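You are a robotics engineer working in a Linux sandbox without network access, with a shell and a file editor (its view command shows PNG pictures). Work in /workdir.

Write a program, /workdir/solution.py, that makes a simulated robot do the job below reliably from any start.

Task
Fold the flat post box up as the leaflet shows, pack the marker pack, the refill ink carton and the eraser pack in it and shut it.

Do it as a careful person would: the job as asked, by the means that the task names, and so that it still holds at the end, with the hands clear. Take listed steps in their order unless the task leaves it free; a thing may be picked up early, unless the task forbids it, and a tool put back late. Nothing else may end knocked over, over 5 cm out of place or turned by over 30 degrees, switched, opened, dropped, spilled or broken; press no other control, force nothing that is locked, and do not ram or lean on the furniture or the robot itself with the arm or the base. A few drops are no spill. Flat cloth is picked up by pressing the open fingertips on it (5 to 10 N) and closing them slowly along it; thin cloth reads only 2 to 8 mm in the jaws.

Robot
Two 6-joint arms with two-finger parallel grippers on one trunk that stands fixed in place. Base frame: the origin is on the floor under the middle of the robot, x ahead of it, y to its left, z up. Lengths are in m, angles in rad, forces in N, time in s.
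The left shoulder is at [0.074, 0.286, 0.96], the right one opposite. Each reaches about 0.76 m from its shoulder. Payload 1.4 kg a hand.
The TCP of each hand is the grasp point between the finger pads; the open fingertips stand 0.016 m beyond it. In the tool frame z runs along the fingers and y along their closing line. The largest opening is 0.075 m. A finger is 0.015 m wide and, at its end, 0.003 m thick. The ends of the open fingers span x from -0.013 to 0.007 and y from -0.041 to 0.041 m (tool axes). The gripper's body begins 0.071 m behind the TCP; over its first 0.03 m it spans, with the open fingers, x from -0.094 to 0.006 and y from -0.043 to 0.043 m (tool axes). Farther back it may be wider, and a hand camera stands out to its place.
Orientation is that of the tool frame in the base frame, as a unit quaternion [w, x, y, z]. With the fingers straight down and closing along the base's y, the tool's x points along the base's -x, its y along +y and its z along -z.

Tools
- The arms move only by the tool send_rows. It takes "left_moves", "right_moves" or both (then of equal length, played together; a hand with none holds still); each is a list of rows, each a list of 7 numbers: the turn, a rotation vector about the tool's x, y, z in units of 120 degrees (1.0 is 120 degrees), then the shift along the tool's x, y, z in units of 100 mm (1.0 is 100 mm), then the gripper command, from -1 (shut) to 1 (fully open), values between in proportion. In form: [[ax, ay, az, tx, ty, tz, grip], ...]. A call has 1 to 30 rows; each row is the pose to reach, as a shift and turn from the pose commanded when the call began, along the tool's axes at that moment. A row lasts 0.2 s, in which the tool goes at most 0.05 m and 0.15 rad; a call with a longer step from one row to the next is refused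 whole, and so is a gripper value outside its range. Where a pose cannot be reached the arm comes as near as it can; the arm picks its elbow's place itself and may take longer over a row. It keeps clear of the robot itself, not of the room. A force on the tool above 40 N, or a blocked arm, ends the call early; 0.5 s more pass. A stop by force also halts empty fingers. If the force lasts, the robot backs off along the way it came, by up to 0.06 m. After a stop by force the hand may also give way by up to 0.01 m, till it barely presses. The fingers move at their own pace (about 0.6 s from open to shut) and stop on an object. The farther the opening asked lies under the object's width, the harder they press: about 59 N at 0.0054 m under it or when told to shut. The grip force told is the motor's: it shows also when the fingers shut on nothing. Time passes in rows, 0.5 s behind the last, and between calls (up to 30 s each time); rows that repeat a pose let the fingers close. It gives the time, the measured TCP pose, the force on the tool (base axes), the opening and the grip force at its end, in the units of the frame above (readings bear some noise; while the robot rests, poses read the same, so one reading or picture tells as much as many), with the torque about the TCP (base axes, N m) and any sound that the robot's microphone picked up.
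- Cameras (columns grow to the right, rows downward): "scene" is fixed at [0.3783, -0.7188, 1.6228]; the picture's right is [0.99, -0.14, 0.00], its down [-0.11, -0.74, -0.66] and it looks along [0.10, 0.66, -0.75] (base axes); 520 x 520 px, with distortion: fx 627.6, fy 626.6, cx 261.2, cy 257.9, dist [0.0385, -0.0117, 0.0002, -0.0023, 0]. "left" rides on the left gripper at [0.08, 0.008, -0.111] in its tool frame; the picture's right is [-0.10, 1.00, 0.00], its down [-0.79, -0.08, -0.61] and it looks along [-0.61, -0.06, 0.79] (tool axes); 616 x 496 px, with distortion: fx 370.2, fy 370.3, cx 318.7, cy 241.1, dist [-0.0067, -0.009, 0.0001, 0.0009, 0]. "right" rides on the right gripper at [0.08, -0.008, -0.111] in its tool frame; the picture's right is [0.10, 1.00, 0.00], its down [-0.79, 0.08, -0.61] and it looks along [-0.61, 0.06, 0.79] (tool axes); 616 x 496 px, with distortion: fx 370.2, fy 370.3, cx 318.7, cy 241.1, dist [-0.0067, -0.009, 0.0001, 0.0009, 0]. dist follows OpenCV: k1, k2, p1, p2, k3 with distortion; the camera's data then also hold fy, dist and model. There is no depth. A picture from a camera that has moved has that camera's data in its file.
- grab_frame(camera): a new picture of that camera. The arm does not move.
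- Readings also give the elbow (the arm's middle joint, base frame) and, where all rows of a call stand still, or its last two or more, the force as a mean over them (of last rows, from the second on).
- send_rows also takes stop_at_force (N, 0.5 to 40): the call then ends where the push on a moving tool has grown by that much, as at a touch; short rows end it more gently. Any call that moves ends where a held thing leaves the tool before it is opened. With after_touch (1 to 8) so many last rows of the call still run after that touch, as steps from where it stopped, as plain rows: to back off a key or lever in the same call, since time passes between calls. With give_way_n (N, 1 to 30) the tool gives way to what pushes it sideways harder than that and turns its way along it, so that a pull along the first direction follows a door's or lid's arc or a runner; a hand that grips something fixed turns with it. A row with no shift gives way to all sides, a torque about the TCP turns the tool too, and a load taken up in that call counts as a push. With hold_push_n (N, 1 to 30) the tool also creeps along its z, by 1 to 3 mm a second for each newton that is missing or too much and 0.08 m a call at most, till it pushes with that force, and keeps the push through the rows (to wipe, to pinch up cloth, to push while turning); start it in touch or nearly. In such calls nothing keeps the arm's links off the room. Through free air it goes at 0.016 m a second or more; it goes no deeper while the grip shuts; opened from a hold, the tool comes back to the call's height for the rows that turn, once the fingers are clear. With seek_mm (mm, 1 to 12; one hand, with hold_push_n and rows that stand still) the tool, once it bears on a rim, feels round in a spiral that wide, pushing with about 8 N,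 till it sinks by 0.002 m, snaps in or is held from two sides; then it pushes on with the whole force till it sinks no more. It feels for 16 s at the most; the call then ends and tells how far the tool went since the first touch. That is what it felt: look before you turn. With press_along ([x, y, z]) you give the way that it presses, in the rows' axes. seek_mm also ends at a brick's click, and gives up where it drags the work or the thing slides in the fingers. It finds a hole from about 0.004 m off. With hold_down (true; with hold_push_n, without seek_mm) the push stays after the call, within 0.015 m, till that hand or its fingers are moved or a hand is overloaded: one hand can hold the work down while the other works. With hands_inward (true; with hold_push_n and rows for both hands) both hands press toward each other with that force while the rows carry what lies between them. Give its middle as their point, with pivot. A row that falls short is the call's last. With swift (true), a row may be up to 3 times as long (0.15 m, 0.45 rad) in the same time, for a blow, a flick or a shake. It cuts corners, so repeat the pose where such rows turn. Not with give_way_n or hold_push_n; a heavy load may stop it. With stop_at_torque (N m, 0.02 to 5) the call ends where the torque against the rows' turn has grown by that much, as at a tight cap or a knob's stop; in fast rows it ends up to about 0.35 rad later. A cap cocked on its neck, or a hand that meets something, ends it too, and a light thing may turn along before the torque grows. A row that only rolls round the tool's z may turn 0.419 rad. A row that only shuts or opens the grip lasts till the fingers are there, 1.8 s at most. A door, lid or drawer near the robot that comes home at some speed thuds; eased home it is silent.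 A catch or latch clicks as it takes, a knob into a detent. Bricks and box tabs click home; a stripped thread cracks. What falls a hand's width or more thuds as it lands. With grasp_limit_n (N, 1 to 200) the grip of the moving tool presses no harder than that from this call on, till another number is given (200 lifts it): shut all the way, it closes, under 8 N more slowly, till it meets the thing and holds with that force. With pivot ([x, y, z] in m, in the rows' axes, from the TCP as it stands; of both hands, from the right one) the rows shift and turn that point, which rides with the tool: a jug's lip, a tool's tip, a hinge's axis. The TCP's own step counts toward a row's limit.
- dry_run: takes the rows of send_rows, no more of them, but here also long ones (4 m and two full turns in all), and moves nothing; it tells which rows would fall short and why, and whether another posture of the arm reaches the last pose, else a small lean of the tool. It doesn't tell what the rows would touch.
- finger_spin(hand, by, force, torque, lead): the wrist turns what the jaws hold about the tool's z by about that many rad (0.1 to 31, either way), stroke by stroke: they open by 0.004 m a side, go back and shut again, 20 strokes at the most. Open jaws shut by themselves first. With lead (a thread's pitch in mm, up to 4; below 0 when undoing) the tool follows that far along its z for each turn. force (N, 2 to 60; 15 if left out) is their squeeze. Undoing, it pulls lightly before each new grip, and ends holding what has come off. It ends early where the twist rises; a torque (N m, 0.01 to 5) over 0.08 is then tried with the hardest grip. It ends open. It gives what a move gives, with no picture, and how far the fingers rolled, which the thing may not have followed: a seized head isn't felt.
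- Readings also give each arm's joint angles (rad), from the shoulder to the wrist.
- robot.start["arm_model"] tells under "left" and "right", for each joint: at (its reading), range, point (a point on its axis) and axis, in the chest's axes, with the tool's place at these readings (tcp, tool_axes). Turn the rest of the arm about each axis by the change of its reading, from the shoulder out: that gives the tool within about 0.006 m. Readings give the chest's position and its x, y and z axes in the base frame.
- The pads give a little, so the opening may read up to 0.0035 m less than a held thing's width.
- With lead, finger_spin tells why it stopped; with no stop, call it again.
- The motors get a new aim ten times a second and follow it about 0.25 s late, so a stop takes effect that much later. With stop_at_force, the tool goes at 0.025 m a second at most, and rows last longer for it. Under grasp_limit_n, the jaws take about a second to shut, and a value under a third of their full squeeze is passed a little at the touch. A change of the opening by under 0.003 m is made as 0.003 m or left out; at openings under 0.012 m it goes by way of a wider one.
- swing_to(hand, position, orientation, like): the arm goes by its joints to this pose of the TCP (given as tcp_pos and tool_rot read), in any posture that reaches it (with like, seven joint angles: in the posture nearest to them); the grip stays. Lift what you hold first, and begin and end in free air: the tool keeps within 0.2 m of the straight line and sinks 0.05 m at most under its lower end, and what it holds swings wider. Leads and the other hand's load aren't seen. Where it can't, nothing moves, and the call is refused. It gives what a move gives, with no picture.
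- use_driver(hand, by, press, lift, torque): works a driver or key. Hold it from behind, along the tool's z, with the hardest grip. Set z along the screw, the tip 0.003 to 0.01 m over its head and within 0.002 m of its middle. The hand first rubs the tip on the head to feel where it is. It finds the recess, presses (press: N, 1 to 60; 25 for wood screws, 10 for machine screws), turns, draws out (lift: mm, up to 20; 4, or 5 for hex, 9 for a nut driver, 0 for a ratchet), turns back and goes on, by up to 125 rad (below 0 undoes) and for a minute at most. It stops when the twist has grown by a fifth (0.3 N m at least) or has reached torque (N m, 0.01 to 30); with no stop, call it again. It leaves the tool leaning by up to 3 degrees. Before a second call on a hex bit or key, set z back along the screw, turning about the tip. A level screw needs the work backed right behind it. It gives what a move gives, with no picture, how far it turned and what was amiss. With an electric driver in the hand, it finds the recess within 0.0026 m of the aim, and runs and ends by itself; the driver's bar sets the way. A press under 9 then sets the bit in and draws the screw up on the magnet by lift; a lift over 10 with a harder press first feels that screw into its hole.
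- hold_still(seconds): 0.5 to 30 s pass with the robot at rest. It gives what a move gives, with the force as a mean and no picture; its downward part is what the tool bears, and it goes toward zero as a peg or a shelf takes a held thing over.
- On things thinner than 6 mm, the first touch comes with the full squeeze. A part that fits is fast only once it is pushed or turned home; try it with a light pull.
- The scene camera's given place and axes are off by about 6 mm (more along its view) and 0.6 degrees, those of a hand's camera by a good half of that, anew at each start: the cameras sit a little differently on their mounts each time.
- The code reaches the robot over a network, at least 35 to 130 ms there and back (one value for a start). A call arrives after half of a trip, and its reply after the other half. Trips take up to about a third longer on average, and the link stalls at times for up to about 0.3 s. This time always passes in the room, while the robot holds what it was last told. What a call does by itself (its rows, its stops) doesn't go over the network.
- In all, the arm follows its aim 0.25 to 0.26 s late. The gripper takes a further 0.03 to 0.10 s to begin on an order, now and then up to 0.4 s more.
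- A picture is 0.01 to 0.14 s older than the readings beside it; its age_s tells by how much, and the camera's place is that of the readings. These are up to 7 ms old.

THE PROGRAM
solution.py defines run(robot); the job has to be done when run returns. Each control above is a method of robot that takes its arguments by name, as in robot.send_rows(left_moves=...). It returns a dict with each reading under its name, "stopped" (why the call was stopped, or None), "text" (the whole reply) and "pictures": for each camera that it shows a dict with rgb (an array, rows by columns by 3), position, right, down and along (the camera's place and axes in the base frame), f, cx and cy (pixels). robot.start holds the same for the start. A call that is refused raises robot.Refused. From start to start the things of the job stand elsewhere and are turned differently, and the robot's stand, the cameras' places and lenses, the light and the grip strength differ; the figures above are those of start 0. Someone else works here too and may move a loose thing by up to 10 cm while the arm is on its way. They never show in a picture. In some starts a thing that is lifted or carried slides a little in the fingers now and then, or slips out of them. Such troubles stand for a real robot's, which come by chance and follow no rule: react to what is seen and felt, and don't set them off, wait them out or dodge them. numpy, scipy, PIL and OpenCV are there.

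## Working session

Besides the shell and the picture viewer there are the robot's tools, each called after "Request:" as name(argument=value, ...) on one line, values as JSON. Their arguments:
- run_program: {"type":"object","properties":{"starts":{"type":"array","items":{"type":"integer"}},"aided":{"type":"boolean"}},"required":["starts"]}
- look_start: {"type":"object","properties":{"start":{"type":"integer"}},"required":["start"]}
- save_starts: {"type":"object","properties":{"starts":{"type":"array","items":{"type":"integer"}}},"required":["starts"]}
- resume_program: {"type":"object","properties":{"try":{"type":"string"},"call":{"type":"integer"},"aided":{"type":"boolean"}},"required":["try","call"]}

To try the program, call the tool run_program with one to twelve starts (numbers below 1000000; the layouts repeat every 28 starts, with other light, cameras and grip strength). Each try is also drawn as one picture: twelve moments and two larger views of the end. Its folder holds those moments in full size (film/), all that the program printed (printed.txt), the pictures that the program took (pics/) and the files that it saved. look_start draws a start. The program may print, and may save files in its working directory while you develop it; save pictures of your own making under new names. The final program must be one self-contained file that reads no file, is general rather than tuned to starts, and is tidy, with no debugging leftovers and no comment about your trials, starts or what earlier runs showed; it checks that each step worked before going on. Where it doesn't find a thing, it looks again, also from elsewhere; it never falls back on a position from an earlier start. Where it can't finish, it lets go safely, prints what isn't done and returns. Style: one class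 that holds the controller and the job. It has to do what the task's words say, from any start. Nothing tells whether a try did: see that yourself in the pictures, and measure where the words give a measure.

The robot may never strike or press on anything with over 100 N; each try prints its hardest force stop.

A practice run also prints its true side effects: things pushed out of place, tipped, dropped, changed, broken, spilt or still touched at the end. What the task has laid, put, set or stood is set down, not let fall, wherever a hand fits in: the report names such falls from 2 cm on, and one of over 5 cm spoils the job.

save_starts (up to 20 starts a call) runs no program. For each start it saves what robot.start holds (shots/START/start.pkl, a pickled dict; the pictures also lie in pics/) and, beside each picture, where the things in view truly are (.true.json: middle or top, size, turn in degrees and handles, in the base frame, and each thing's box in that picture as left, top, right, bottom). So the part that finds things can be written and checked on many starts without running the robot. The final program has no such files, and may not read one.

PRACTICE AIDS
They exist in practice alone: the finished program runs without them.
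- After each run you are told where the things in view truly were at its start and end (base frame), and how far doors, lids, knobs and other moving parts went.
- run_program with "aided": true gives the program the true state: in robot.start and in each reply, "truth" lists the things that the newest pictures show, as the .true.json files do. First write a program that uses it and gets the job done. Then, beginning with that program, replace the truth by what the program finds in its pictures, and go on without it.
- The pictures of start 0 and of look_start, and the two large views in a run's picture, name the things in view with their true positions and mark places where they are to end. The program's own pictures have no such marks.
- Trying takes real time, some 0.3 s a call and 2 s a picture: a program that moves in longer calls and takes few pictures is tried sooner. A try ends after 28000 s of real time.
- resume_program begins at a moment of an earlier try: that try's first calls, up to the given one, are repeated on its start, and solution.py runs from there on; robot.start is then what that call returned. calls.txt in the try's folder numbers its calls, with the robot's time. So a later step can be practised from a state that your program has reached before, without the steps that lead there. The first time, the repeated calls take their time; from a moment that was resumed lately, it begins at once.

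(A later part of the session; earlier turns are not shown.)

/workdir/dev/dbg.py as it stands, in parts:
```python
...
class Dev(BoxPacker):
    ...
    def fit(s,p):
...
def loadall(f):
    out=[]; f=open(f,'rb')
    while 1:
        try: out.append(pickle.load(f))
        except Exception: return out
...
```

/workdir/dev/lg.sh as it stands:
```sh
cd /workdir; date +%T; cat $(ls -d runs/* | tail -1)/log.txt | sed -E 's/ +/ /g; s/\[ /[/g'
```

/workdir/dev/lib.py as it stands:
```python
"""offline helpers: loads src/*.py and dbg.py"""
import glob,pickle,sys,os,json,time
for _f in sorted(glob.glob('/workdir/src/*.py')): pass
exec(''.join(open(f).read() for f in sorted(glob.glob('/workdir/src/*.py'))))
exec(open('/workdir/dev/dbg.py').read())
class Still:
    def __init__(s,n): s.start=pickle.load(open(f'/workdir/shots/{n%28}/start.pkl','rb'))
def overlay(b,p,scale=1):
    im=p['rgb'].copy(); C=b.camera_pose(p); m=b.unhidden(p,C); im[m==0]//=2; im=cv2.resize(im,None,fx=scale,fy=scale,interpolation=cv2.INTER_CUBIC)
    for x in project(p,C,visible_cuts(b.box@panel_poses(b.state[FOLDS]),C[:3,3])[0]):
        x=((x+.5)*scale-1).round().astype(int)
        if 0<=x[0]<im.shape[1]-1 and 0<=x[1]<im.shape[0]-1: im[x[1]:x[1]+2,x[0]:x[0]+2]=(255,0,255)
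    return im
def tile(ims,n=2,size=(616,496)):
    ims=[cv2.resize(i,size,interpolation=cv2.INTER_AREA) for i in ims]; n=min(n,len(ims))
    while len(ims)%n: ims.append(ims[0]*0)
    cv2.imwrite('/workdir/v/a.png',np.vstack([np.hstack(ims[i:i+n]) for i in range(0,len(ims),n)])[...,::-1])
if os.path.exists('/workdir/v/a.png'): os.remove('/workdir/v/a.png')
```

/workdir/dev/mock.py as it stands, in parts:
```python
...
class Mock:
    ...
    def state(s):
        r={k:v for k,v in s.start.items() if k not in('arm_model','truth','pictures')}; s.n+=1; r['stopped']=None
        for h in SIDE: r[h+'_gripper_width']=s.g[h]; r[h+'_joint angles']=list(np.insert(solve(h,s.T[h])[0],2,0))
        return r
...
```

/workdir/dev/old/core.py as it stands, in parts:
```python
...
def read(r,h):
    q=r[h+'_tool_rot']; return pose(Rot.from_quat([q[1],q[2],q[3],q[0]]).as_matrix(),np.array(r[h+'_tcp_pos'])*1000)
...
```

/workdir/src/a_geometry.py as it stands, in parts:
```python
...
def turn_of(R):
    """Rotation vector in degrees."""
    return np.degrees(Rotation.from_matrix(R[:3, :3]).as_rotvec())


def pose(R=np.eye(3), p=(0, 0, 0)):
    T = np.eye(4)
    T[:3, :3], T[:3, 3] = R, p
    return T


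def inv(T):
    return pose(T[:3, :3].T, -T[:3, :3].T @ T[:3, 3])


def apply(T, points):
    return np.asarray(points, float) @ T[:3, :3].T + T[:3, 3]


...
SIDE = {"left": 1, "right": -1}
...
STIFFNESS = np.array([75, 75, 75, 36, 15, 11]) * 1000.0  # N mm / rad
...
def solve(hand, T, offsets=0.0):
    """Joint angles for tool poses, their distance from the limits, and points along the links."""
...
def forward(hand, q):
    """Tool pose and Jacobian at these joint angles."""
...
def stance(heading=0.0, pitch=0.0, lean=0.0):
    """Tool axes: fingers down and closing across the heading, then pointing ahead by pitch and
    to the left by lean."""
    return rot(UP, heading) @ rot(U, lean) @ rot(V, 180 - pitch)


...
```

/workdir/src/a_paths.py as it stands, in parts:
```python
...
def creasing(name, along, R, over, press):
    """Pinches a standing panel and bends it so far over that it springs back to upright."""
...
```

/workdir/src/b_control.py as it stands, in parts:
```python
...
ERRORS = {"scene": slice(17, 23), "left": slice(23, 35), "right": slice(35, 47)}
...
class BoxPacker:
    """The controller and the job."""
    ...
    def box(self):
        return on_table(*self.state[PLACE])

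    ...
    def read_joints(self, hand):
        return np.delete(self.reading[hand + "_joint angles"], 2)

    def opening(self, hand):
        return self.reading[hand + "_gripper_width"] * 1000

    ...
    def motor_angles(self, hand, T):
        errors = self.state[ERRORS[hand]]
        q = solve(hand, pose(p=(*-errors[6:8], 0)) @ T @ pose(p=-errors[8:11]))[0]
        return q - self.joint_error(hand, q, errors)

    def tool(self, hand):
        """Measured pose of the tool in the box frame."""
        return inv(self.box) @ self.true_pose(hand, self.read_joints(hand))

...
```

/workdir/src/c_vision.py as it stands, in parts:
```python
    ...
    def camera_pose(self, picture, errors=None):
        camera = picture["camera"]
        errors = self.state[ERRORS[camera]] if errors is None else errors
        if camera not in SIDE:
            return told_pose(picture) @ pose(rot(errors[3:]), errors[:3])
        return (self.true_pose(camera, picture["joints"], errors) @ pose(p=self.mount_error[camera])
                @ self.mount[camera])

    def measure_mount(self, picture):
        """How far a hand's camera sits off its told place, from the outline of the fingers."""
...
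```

Request:
run_program(starts=[0], aided=true)

```text
start 0: the program ran to its end; ended at 286 s after 125 calls; force stops 1, the hardest at 40 N; side effects: none; picture: runs/021_start0/film.png
truly, at the start (base frame, m): flat post box middle [0.441, 0.028, 0.741], turned -80.0 degrees; marker pack middle [0.481, -0.239, 0.758], turned 106.0 degrees; flat post box inside top [0.442, 0.029, 0.743], turned -80.0 degrees; refill ink carton middle [0.568, -0.238, 0.76], turned 99.0 degrees; eraser pack middle [0.639, -0.19, 0.757], turned 111.0 degrees; flat post box inner wall middle [0.303, 0.005, 0.741], turned to -0.0 degrees (shut 90.0, open 0.0); flat post box wall top middle [0.329, 0.009, 0.741], turned to -0.0 degrees (shut 90.0, open 0.0); flat post box front wall middle [0.356, 0.014, 0.741], turned to -0.0 degrees (shut 90.0, open 0.0); flat post box left front ear middle [0.335, 0.128, 0.741], turned to -0.0 degrees (shut 90.0, open 0.0); flat post box right front ear middle [0.374, -0.1, 0.741], turned to -0.0 degrees (shut 90.0, open 0.0); flat post box left side middle [0.421, 0.142, 0.741], turned to 0.0 degrees (shut 90.0, open 0.0); flat post box right side middle [0.46, -0.086, 0.741], turned to 0.0 degrees (shut 90.0, open 0.0); flat post box back wall middle [0.525, 0.043, 0.741], turned to -0.0 degrees (shut 90.0, open 0.0); flat post box left back ear middle [0.505, 0.156, 0.741], turned to 0.0 degrees (shut 90.0, open 0.0); flat post box right back ear middle [0.544, -0.071, 0.741], turned to 0.0 degrees (shut 90.0, open 0.0); flat post box lid middle [0.605, 0.056, 0.741], turned to -0.0 degrees (shut 90.0, open 0.0)
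truly, at the end (base frame, m): flat post box middle [0.44, 0.18, 0.742], turned -131.0 degrees; marker pack middle [0.481, -0.239, 0.758], turned 106.0 degrees; flat post box inside top [0.441, 0.179, 0.743], turned -131.0 degrees; refill ink carton middle [0.568, -0.238, 0.76], turned 99.0 degrees; eraser pack middle [0.639, -0.19, 0.757], turned 111.0 degrees; flat post box front wall middle [0.375, 0.237, 0.742], turned to -0.0 degrees (shut 90.0, open 0.0); flat post box wall top middle [0.355, 0.255, 0.742], turned to 0.4 degrees (shut 90.0, open 0.0); flat post box inner wall middle [0.335, 0.273, 0.742], turned to 0.5 degrees (shut 90.0, open 0.0); flat post box left front ear middle [0.438, 0.311, 0.765], turned to -0.7 degrees (shut 90.0, open 0.0); flat post box right front ear middle [0.311, 0.167, 0.765], turned to 1.7 degrees (shut 90.0, open 0.0); flat post box left side middle [0.503, 0.253, 0.765], turned to 78.3 degrees (shut 90.0, open 0.0); flat post box right side middle [0.376, 0.109, 0.765], turned to 79.1 degrees (shut 90.0, open 0.0); flat post box back wall middle [0.504, 0.124, 0.742], turned to 0.0 degrees (shut 90.0, open 0.0); flat post box left back ear middle [0.565, 0.194, 0.766], turned to 5.9 degrees (shut 90.0, open 0.0); flat post box right back ear middle [0.44, 0.052, 0.765], turned to 0.2 degrees (shut 90.0, open 0.0); flat post box lid middle [0.564, 0.07, 0.742], turned to -0.1 degrees (shut 90.0, open 0.0)
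truly, parts that move: flat post box inner wall turns from 90 (shut) to 0 (open) degrees: -0 at the start, -0 to 0.5 on the way, 0.5 at the end; flat post box wall top turns from 90 (shut) to 0 (open) degrees: -0 at the start, -0 to 0.6 on the way, 0.4 at the end; flat post box front wall turns from 90 (shut) to 0 (open) degrees: -0 at the start, -2.1 to 2.3 on the way, -0 at the end; flat post box left front ear turns from 90 (shut) to 0 (open) degrees: -0 at the start, -14.3 to 8.5 on the way, -0.7 at the end; flat post box right front ear turns from 90 (shut) to 0 (open) degrees: -0 at the start, -16.3 to 12.8 on the way, 1.7 at the end; flat post box left side turns from 90 (shut) to 0 (open) degrees: 0 at the start, 0 to 141.2 on the way, 78.3 at the end; flat post box right side turns from 90 (shut) to 0 (open) degrees: 0 at the start, 0 to 141.8 on the way, 79.1 at the end; flat post box back wall turns from 90 (shut) to 0 (open) degrees: -0 at the start, -7.6 to 2.8 on the way, 0 at the end
```

```bash
sh /workdir/dev/lg.sh
```

```text
11:13:10
way right [-0.9 -0. -0.5 0.5 -0. -0.9] hold None
4 look r 0.82 [3.6 2.5 0.2] 
5 == left side
8 lift r [0.9 89.4 12. ] F [-2 2 26] w48/0N [441. 31. 9.] ls=19
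10 look r 0.82 [3.3 2.5 0.2] ls=19(19)
13 lift r [-3.1 80. 11.3] F [-1 0 28] w46/0N [444. 41. 9.] ls=94
15 look r 0.80 [2.8 0.2 0.6] ls=44(46)
 ## 17 ['stopped in row 12 (right hand): the arm was blocked; the commanded pose is now the measured one'] 
18 over r [-0.1 83.4 19.7] F [-1 -2 7] w3/59N [461. 40. 7.] lfe=-14 ls=141 rs=5 lbe=-14 tilt=5
20 look r 0.79 [-3.1 -0. 0.5] ls=78(78) lfe=-1(-1) lbe=-6(-1)
way left [-0.9 0. -0.5 0.5 0. -0.9] hold None
24 == right side
 ## 26 ['stopped in row 3 (left hand): the force on the tool passed its limit at 40 N (the readings are from after the stop); the commanded pose is now the mea'] 
27 lift l [4.7 -98.6 19.3] F [0 0 3] w52/0N [469. 39. 10.] ls=78 rs=20
 ## 28 ["row 14 (row 14: the arm can't take that pose from this posture; short by 0.004 m and 0.017 rad)"] 
29 look l 0.42 [-5.5 14.2 0.4] rs=-10(20)
32 lift l [0.1 -89.2 15.7] F [5 -10 20] w46/0N [471. 42. 10.] ls=78 rs=45
34 look l 0.79 [-2.3 2.7 -0.4] rs=42(44)
 ## 36 ['stopped in row 10 (left hand): the arm was blocked; the commanded pose is now the measured one'] 
37 over l [-4.9 -82. 18.7] F [-1 -1 6] w3/59N [477. 60. 10.] rfe=-16 ls=77 rs=142 rbe=-16 tilt=5
39 look l 0.75 [-4. -6.7 1.3] rs=85(79) rfe=1(-3) rbe=-5(-3)
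way left [-0.8 0. -0.6 0.6 -0. -0.8] hold ((85, -60), array([-0.3, -0.9, -0.4, 0.5, 0.2, -0.8]))
46 look l 0.83 [-8.1 -2.8 -1.1] 
47 == left front ear
49 ear l [-102.8 127.5 2.8] F [-3 8 6] w28/0N [502. 61. 6.] lfe=7 rfe=-3 ls=84 rs=79 rbe=-3
51 ear l [-97.4 137. 5.9] F [-17 8 26] w49/0N [502. 61. 6.] lfe=8 rfe=-3 ls=93 rs=79 rbe=-3
53 ear l [-94.7 121.4 0.7] F [-14 0 23] w13/0N [502. 61. 7.] lfe=3 rfe=-3 ls=90 rs=79 rbe=-3
55 look l 0.60 [-3.2 0.2 -0.7] ls=81(92) lfe=82(0)
way right [-0.8 0. -0.6 0.6 -0. -0.8] hold ((150, 0), array([0.2, 0.9, -0.4, 0.4, -0.4, -0.8]))
60 look l 0.84 [-4. 0.6 -1. ] ls=92(78)
64 look r 0.45 [-15.8 4. -0.7] 
65 == right front ear
67 ear r [-94. -144.2 4.7] F [-9 -10 13] w28/0N [516. 55. 7.] rfe=-3 ls=78 rs=79 rbe=-3
69 ear r [-91.3 -153.7 8.7] F [-19 -11 26] w49/0N [516. 55. 7.] rfe=-3 ls=78 rs=79 rbe=-3
71 ear r [-88.4 -140.4 3. ] F [-13 -1 23] w13/0N [516. 55. 7.] rfe=-3 ls=78 rs=79 rbe=-3
73 look r 0.33 FAILED [-2.7 -1.4 0.8] rs=80?(105) rfe=95?(13)
carry to [400. 225. -16.7] left
77 look l 0.34 FAILED [-1. -8.4 -1.6] rs=105(79) rfe=13(2)
81 look l 0.79 [-5.2 1. -0.4] 
way left [-1. 0. -0. 0. 0. -1.] hold ((-85, 0), array([-1. , 0. , -0. , 0. , 0.4, -0.9]))
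89 look l 0.08 FAILED [-2.7 -8.4 0.4] 
90 == left back ear
92 ear l [111.8 105.7 9.6] F [3 3 1] w28/0N [407. 232. -17.] ls=107 rs=79 back=-4 lbe=16 rbe=-3 lid=3
94 ear l [116.8 117.1 28.4] F [10 6 3] w48/0N [406. 232. -17.] ls=114 rs=79 back=-8 lbe=20 rbe=-3 lid=6
96 ear l [34.8 102.3 2.5] F [1 0 -1] w12/0N [405. 232. -18.] ls=109 rs=79 lbe=6 rbe=-3
98 look l 0.20 FAILED [0.4 6.9 5.8] ls=75?(80) lbe=95?(6)
carry to [425. 175. -46.8] left
108 look l 0.77 [-3. -1.5 -0.8] 
way right [-1. 0. -0. 0. 0. -1.] hold ((-85, 0), array([-0.3, -0.9, -0.4, 0.5, 0.2, -0.8]))
110 look l 0.81 [-3.9 0.3 -0.5] 
114 look r 0.66 [-4. 0.9 -0.5] 
115 == right back ear
117 ear r [94.9 -151.9 3.4] F [0 -18 10] w27/0N [425. 177. -46.] ls=78 rs=78 lbe=6 rbe=-3
119 ear r [87. -146. 7.7] F [8 -16 13] w48/0N [425. 177. -46.] ls=78 rs=93 lbe=6 rbe=7
121 ear r [42.9 -109. 2.8] F [3 0 4] w13/0N [425. 177. -46.] ls=78 rs=110 lbe=6
123 look r 0.07 FAILED [-15.6 -3.9 -5.3] rs=78?(107) rbe=95?(2)
```

```bash
cd /workdir && cat > dev/show.py <<'E'
"""show.py run n [n ...] : tiles recorded pictures (n+ : with overlay before the fit) into v/a.png"""
exec(open('/workdir/dev/lib.py').read())
def recs(run):
    run=sorted(glob.glob('/workdir/runs/%s*'%(run if run!='-' else '')))[-1]; return {r['n']:r for r in loadall(run+'/rec.pkl')}
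def revive(r):
    b=BoxPacker.__new__(BoxPacker); b.__dict__.update(copy.deepcopy(r['vars'])); b.reading=r['reading']; return b,dict(r['pic'],rgb=cv2.imdecode(r['pic']['rgb'],1))
if __name__=='__main__' and sys.argv[0].endswith('show.py'):
    P=recs(sys.argv[1]); ims=[]
    if len(sys.argv)<3: print(*['%d%s'%(n,r['pic']['camera'][0]) for n,r in P.items()])
    for a in sys.argv[2:]:
        b,p=revive(P[int(a.rstrip('+f'))])
        if a[-1]=='f': b.fit(p)
        ims.append(overlay(b,p) if a[-1] in '+f' else p['rgb'])
    if ims: tile(ims,2 if len(ims)<5 else 3,(616,496) if len(ims)<3 else (462,372))
E
python3 dev/show.py 021 64f 69 92 94
```

```text
(no output)
```

View /workdir/v/a.png

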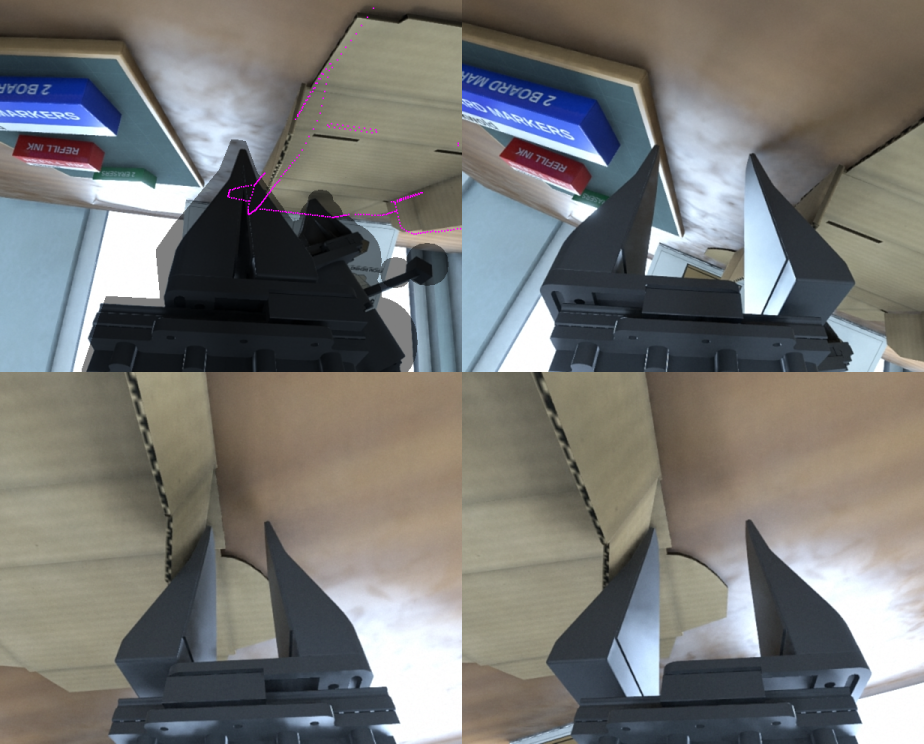

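```bash
cd /workdir && cat > dev/t4.py <<'E'
exec(open('/workdir/dev/show.py').read())
np.set_printoptions(precision=2)
P=recs('021')
for n,h,name in((15,'right','left side'),(34,'left','right side')):
    b,p=revive(P[n])
    for pitch in (28,15,0):
        T,e=creasing(name,0,stance(0,pitch),150,22)['bend'][-1]; q=b.motor_angles(h,b.box@T); w=(e[1:].reshape(2,3)@b.box[:3,:3].T).ravel(); l=w@forward(h,q)[1]/STIFFNESS
        D=inv(forward(h,q)[0])@forward(h,q+l)[0]; print(h,pitch,'q',q,'lead',l,np.linalg.norm(D[:3,3]).round(),np.linalg.norm(turn_of(D)).round())
    print(np.delete(P[n+3]['reading'][h+'_joint angles'],2), b.state[ERRORS[h]])
for n in (51,69,71):
    b,p=revive(P[n]); h=p['camera']; print(n,solve(h,b.sent[h])[0]-b.read_joints(h), 'cam z',b.camera_pose(p)[2,3]-740, b.measure_mount(p))
E
python3 dev/t4.py; grep -l blocked runs/0*/log.txt runs/0*/printed.txt; sed -n 15,20p runs/021*/calls.txt | cut -c1-200
```

```text
right 28 q [ 0.6   1.02  1.81 -0.72  1.06  0.98] lead [ 0.    0.15  0.09  0.1   0.08 -0.07] 141.0 18.0
right 15 q [ 0.55  1.08  1.56 -0.36  0.84  0.86] lead [ 0.    0.15  0.08  0.07  0.12 -0.08] 134.0 16.0
right 0 q [0.53 1.24 1.16 0.19 0.64 0.63] lead [ 0.    0.15  0.08  0.03  0.17 -0.08] 130.0 15.0
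[ 0.64  1.03  1.77 -0.75  1.16  1.  ] [-0.13  0.04  0.15 -0.83 -0.41  2.39 -5.13 -4.2   0.32 -0.34 -0.04  1.79]
left 28 q [ 0.47  0.97  1.97 -0.86  1.25  1.17] lead [ 0.    0.15  0.08  0.11  0.06 -0.07] 141.0 19.0
left 15 q [ 0.4   1.01  1.79 -0.58  0.99  1.08] lead [ 0.    0.15  0.08  0.08  0.1  -0.08] 132.0 17.0
left 0 q [ 0.36  1.1   1.5  -0.17  0.74  0.92] lead [ 0.    0.14  0.08  0.05  0.15 -0.08] 125.0 16.0
[ 0.46  0.96  2.03 -0.94  1.26  1.14] [  0.36   0.03   0.22  -2.24  -0.28  -1.92 -10.11   4.11   0.45   0.45   0.01   1.8 ]
51 [-0.01  0.05 -0.03 -0.29 -0.11  0.07] cam z 82.16545361053181 [3.01 1.37 2.  ]
69 [ 0.02  0.04 -0.02 -0.28 -0.16  0.1 ] cam z 84.60378667100156 [ 4.   -2.54 -1.03]
71 [-0.    0.02 -0.01 -0.36 -0.09  0.08] cam z 89.92914547446333 [ 3.48 -2.5  -0.29]
runs/021_start0/log.txt
15 40.0 s grab_frame
16 48.4 s send_rows
17 51.9 s send_rows
18 52.0 s grab_frame
19 56.4 s send_rows
20 56.5 s grab_frame
```

```bash
cd /workdir && cat > dev/t4.py <<'E'
exec(open('/workdir/dev/show.py').read())
np.set_printoptions(precision=2)
P=recs('021')
for n in (46,49,51,53,64,67,69,71,117,119,121,92,96):
    b,p=revive(P[n]); h=p['camera']; print(n,b.read_joints(h),solve(h,b.sent[h])[0]-b.read_joints(h), apply(b.tool(h),[[7,s*b.opening(h)/2,16] for s in(1,-1)])[:,2],P[n]['reading'][h+'_force'],P[n]['reading'][h+'_ft_torque'])
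E
python3 dev/t4.py
```

```text
46 [0.46 0.26 2.34 0.05 1.92 0.49] [ 0.   -0.02  0.03 -0.05 -0.    0.01] [52.63 52.63] [0.2, 0.3, 1.9] [0.03, 0.08, -0.04]
49 [ 0.53  0.51  2.27 -0.03  2.06  0.56] [ 0.02  0.   -0.01 -0.09 -0.09  0.04] [ 0.95 -3.43] [-4.3, 7.3, 6.3] [0.16, 0.04, -0.03]
51 [0.49 0.57 2.08 0.24 2.04 0.47] [-0.01  0.05 -0.03 -0.29 -0.11  0.07] [ 9.41 -3.71] [-18.0, 5.6, 25.6] [-0.58, -0.15, -0.16]
53 [0.46 0.61 2.   0.3  1.9  0.45] [-0.03  0.03 -0.01 -0.35 -0.    0.04] [-0.83 -3.02] [-14.0, -1.3, 23.4] [-0.12, 0.14, -0.03]
64 [0.63 0.49 2.05 0.07 1.9  0.36] [ 0.02 -0.04  0.02 -0.02  0.01  0.03] [43.64 43.64] [0.6, 0.5, 2.4] [-0.05, 0.07, 0.06]
67 [0.64 0.67 1.98 0.01 2.05 0.34] [ 0.05  0.   -0.01 -0.07 -0.13  0.08] [-1.99  3.24] [-7.3, -11.4, 13.3] [0.15, -0.05, 0.11]
69 [0.62 0.75 1.76 0.33 2.05 0.28] [ 0.02  0.04 -0.02 -0.28 -0.16  0.1 ] [-1.72 12.98] [-17.2, -12.8, 25.5] [0.42, 0.07, 0.19]
71 [0.61 0.8  1.65 0.42 1.95 0.27] [-0.    0.02 -0.01 -0.36 -0.09  0.08] [-1.05  1.98] [-12.7, -3.1, 23.2] [-0.16, 0.34, 0.02]
117 [0.67 1.23 0.8  1.36 1.59 1.41] [ 0.02 -0.02  0.   -0.21 -0.01  0.05] [0.35 6.66] [-13.3, -12.2, 9.5] [0.03, -0.15, -0.03]
119 [0.71 1.28 0.68 1.45 1.67 1.49] [ 0.06  0.01 -0.02 -0.22 -0.08  0.06] [ 1.39 13.14] [-5.9, -16.4, 13.4] [0.3, -0.27, -0.12]
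121 [0.8  1.23 0.78 1.24 1.64 1.57] [ 0.02 -0.03  0.02 -0.09 -0.06  0.03] [1.87 2.92] [1.8, -1.9, 3.5] [-0.15, -0.01, 0.03]
92 [ 0.04  1.31  0.56  1.24  1.61 -0.2 ] [ 0.02 -0.02  0.04  0.04 -0.04  0.01] [9.89 8.5 ] [4.0, 2.0, 0.7] [-0.12, 0.06, -0.02]
96 [ 0.02  0.95  1.32  0.89  1.64 -0.23] [-0.   -0.02  0.01  0.03 -0.06  0.  ] [2.72 1.95] [0.7, -0.2, -0.8] [-0.03, -0.15, 0.01]
```

View /workdir/runs/021_start0/film.png

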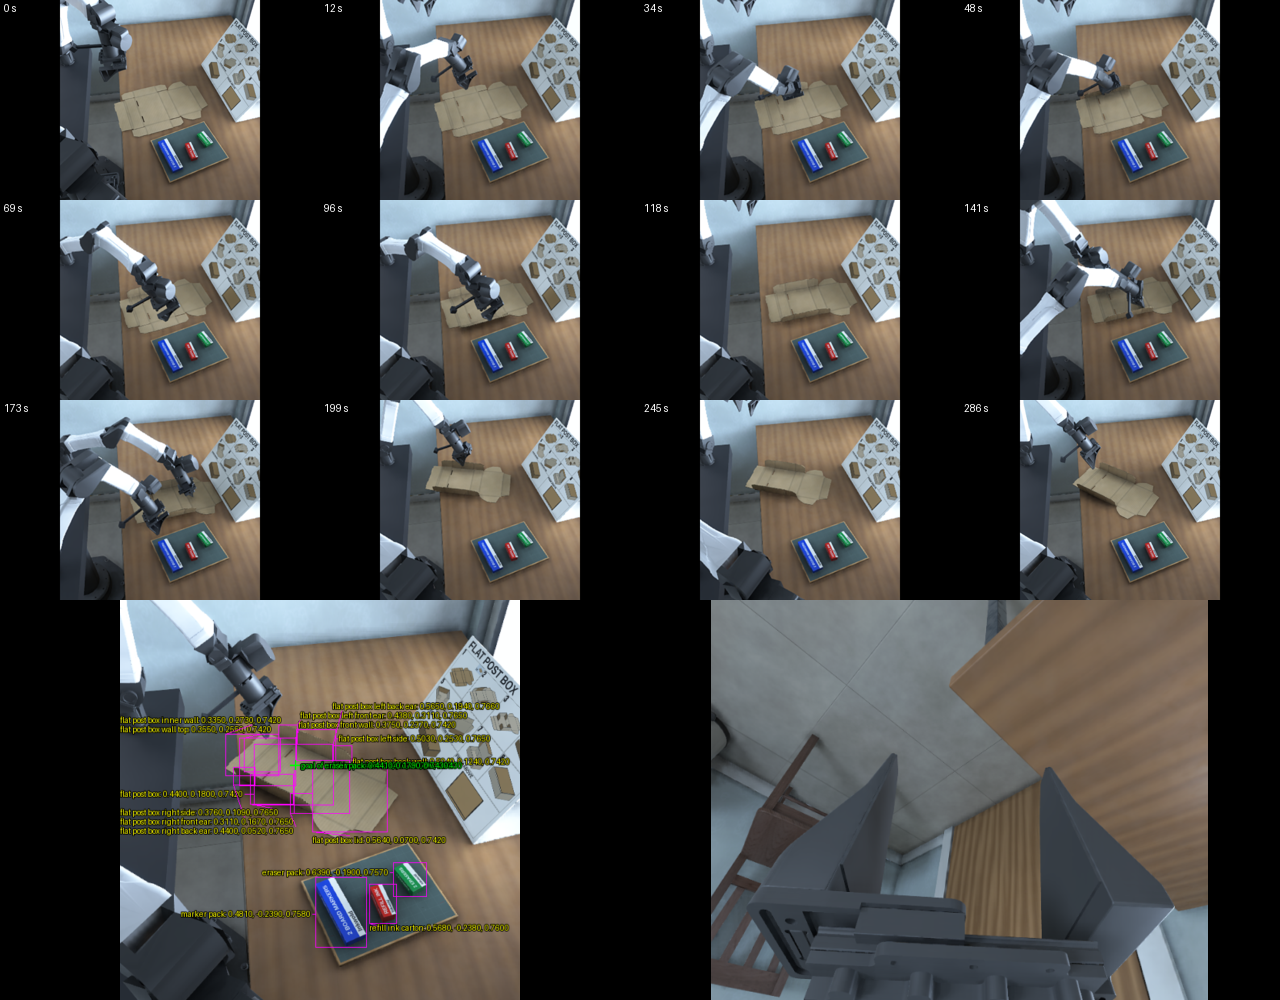

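```bash
cd /workdir && cat > dev/t4.py <<'E'
exec(open('/workdir/dev/show.py').read())
S=loadall(sorted(glob.glob('/workdir/runs/%s*/state.pkl'%sys.argv[1]))[-1]); last={}
for x in S:
    v=x['vars']
    for h in SIDE:
        if h in last and np.allclose(last[h],v['joints'][h]): continue
        last[h]=v['joints'][h]; T=forward(h,last[h])[0]; M=forward(h,x['q'][h])[0]
        if np.abs(v['effort'][h][1:]).max()==0 and 790<T[2,3]<900: print(v['n'],h[0],(1000*(x['q'][h]-last[h])).round().astype(int),v['lag'][h].round(1),apply(M,[0,0,16])-apply(T,[0,0,16]))
E
python3 dev/t4.py 021 | sed -E 's/ +/ /g; s/\[ /[/g' | head -50
```

```text
3 r [6 6 -19 3 7 7] [1. 1. -1. -1. 1. 1.] [0. 4.5 2.6]
5 r [5 36 -58 47 2 3] [0.1 1. -1. 1. 1. -1. ] [-4.2 -1.4 -5. ]
9 r [2 2 -23 17 8 -5] [1. -0.5 -1. 1. 1. -1. ] [0.9 0. 5.2]
14 r [0 -48 95 -45 9 -2] [1. -1. -1. 1. 1. -1.] [0.5 -2.1 0.7]
19 r [7 18 66 -19 10 -11] [1. -1. -1. 1. 1. -1.] [-9. -8.7 -28.6]
22 l [2 14 -35 12 -7 7] [1. 1. -1. -1. 1. 1.] [1.3 -4.5 1.9]
24 l [-3 -1 47 -5 -9 4] [-1. 1. -1. 1. 1. 1.] [-6.3 5.6 -12.7]
33 l [0 -49 45 -31 -1 -9] [1. -1. -1. 1. 1. -1.] [4.4 -3.9 15.5]
38 l [4 62 -34 36 13 -3] [1. -1. -1. 1. 1. -0.7] [-7.3 6.9 -24.1]
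41 r [-6 54 -5 4 12 -19] [1. 1. -1. -1. 1. -1.] [-3.1 -10.4 -30. ]
43 r [-9 57 -1 -2 12 -22] [1. -1. 1. -1. 1. -1.] [-2.2 -11.9 -32. ]
45 l [3 34 -20 41 15 -5] [1. 1. 1. -1. 1. 1.] [-5.6 4.9 -9.3]
47 l [2 33 -21 48 15 -12] [-1. 1. -1. 1. 1. 1.] [-6.8 5.7 -9.3]
54 l [-3 34 -4 72 47 -16] [1. -1. -1. 1. 1. 1.] [-14.7 20.2 -15.3]
57 r [-9 61 -13 10 13 -26] [-1. -1. -1. 1. -1. -1.] [-2.1 -12.4 -31.8]
59 l [6 63 -80 50 11 -10] [1. 1. -1. -1. -1. -1.] [-3.3 -0.2 -15.3]
61 l [7 79 -64 54 12 -10] [0.7 1. -1. 1. -1. -1. ] [-10.6 2.1 -31. ]
63 r [-11 50 -10 11 5 -25] [1. 1. 1. -1. 1. 1.] [-2.4 -9.9 -18.5]
65 r [-14 51 -1 2 6 -22] [-1. 1. -1. -1. -1. -1.] [-3.5 -12.2 -21. ]
72 r [-19 56 17 36 52 -31] [1. -1. -1. 1. 1. 1.] [-9.4 -32.1 -31.3]
75 l [6 -10 53 -14 13 -9] [-0.3 -1. -1. 1. -0.1 0.4] [-5.5 1. -11.3]
76 l [4 40 13 21 15 -8] [1. -1. 1. -1. 1. 1.] [-14.5 7.1 -22.9]
78 l [9 38 -14 20 20 -9] [-1. -1. 1. -1. 1. 1.] [-5.3 1.9 -14. ]
80 l [4 23 -25 43 27 -19] [-1. -1. -1. 1. -1. -1.] [-3.9 4.2 -4.6]
84 r [-7 27 42 -21 -11 -9] [1. 1. -1. -1. -1. 1.] [-3.7 -10.2 -27.7]
86 r [-8 41 16 1 -15 -11] [1. 1. -1. 1. -1. 1.] [-3.8 -10.9 -28.7]
88 l [6 -1 20 -61 34 2] [1. 1. -1. 1. -0.8 -1. ] [11.5 3. -5.9]
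90 l [8 45 30 -26 34 4] [-1. 1. -1. 0.7 -0.8 -1. ] [-7.4 2.3 -27.1]
97 l [1 53 -48 44 48 -7] [1. -1. -1. 1. -0.8 1. ] [-4.9 8.9 -9.6]
100 r [-8 26 72 -31 -14 -4] [1. -0.1 -1. 1. 1. 1. ] [-5.1 -13.5 -36.9]
103 l [15 34 -20 28 33 7] [1. 1. -1. -1. -0.8 -1. ] [-5.1 0.1 -6.5]
105 l [15 38 -29 29 33 9] [-0.3 0.4 0.2 -1. -0.8 -1. ] [-2.8 -0.1 -6.2]
106 l [1 36 -14 25 26 3] [1. 1. -1. 1. -0.7 -1. ] [-7.7 5.6 -10.2]
107 l [2 43 -23 30 26 -1] [1. -1. -1. 1. -0.7 -1. ] [-6.3 5. -10.9]
109 l [4 7 -18 47 33 -18] [-1. -1. 1. -1. -1. 1.] [-4.5 4.9 -3.4]
111 l [2 13 -25 48 30 -17] [-1. -1. 1. -1. -0.7 0.7] [-2.3 5.1 -3. ]
113 r [-7 51 -2 0 24 -15] [1. 1. -1. -1. -0. 1.] [-1.9 -11.4 -23. ]
115 r [-7 53 -3 6 21 -11] [1. 1. -1. 0.9 -0.1 0.9] [-3. -11.9 -23.4]
122 r [-10 62 10 43 -4 -35] [-1. 1. -1. 1. -0.1 -1. ] [-15.7 -20.1 -31.2]
125 l [4 13 -25 57 32 -17] [1. -1. -1. 1. 1. 1.] [-4.5 5. -4. ]
```

```bash
cd /workdir && grep -n -A14 "def cal" dev/old/mot.py | cut -c1-260; grep -n "K=\|FR=\|SAG\|DB" dev/old/mot.py | cut -c1-250; python3 - <<'E'
exec(open('/workdir/dev/lib.py').read())
R=loadall('/workdir/runs/021_start0/rec.pkl')
print([r for r in R if r['n']==18][0]['reading']['text'])
np.set_printoptions(precision=2)
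for r in R[::9]:
    d=r['reading']
    for h in SIDE:
        q=d[h+'_tool_rot']; T=pose(Rotation.from_quat([*q[1:],q[0]]).as_matrix(),np.array(d[h+'_tcp_pos'])*1000); M=forward(h,np.delete(d[h+'_joint angles'],2))[0]; print((T-M)[:3,3],turn_of(inv(M)@T),end=' ')
    print()
E
```

```text
28:    def cal(s,h,show=0):
29-        p=s.pic(h); T=cam_pose(p)@inv(s.X[h])
30-        if h not in s.Xt: d,e=fit_fingers(p,s.X[h],s.last[h+'_gripper_width']*1000); s.Xt[h]=pose(p=d)@s.X[h]; s.log('fingers',h,d,round(e,2))
31-        X=s.Xt[h]; Tc,a,b=fit_cam(p,inv(s.Tb)@T@s.E[h]@X,s.ang); E=inv(T)@s.Tb@Tc@inv(X); D=inv(s.E[h])@E; s.E[h]=E; s.mark()
32-        if show or np.linalg.norm(D[:3,3])>4: s.log(s.n,'cal',h,a,b,s.E[h][:3,3],np.degrees(rotvec(s.E[h][:3,:3])))
33-    def go(s, left=None,right=None, step=30, show=True, **kw):
34-        """left/right: list of (T in box frame,grip mm)"""
35-        t={h:[(s.Tb@T@inv(s.E[h]),g) for T,g in (w if isinstance(w,list) else [w])] for h,w in zip(HANDS,(left,right)) if w is not None}
36-        tr={h:[] for h in t}; cur={h:(s.aim[h],s.grip[h]) for h in t}
37-        for i in range(max(map(len,t.values()))):
38-            N=1; nx={h:w[min(i,len(w)-1)] for h,w in t.items()}
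39-            for h in t:
40-                D=inv(cur[h][0])@nx[h][0]
41-                N=max(N,int(np.ceil(np.linalg.norm((cur[h][1]-nx[h][1])[1:4])/2.5)),int(np.ceil(np.linalg.norm(D[:3,3])/step)),int(np.ceil(np.linalg.norm(rotvec(D[:3,:3]))/min(0.09,step*0.012))))
42-            for h in t:
time: 51.9
left_tcp_pos: [0.2598, 0.5265, 0.9814]
left_tool_rot: [0.069, -0.411, 0.909, 0.03]
left_force: [-0.2, 0.3, 0.8]
left_mean force: [1.32, 1.09, 0.25]
left_ft_torque: [0.0, -0.02, 0.01]
left_gripper_width: 0.075
left_grip_force: 0.0
left_joint angles: [-0.85, 0.141, 0.0, 1.653, 1.197, 1.569, 0.0]
left_elbow: [0.0979, 0.3432, 1.221]
right_tcp_pos: [0.4511, 0.1148, 0.7656]
right_tool_rot: [0.217, 0.046, 0.843, 0.491]
right_force: [-0.5, -2.2, 6.8]
right_mean force: [-2.0, 2.49, 28.32]
right_ft_torque: [-1.61, 0.4, -0.11]
right_gripper_width: 0.0033
right_grip_force: 58.9
right_joint angles: [0.637, 1.033, 0.0, 1.768, -0.749, 1.155, 1.002]
right_elbow: [0.2578, -0.1529, 1.095]
right joints allow a turn about the tool's z of: [1.047, -3.142]
chest position: [0.0001, -0.0003, 0.9601]
chest axes: [[1.0, -0.0001, 0.0002], [0.0001, 1.0, 0.0], [-0.0002, 0.0, 1.0]]
stops so far: 1
stopped in row 12 (right hand): the arm was blocked; the commanded pose is now the measured one
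[-0.33 -0.16  0.1 ] [-0.02 -0.02  0.  ] [0.3  0.18 0.18] [ 0.01 -0.13 -0.06] 
[ 0.12 -0.11  0.43] [ 0.06 -0.17  0.12] [-0.59 -0.13 -0.1 ] [-0.    0.11  0.15] 
[ 0.15 -0.37  0.06] [ 0.14 -0.04  0.05] [0.15 0.12 0.66] [-0.03 -0.11 -0.04] 
[-0.43 -0.26 -0.22] [-0.09 -0.02  0.02] [ 0.22  0.07 -0.23] [0.05 0.08 0.01] 
[-0.04 -0.01  0.1 ] [ 0.1  -0.05  0.08] [ 0.14 -0.13 -0.12] [-0.02  0.11  0.  ] 
```

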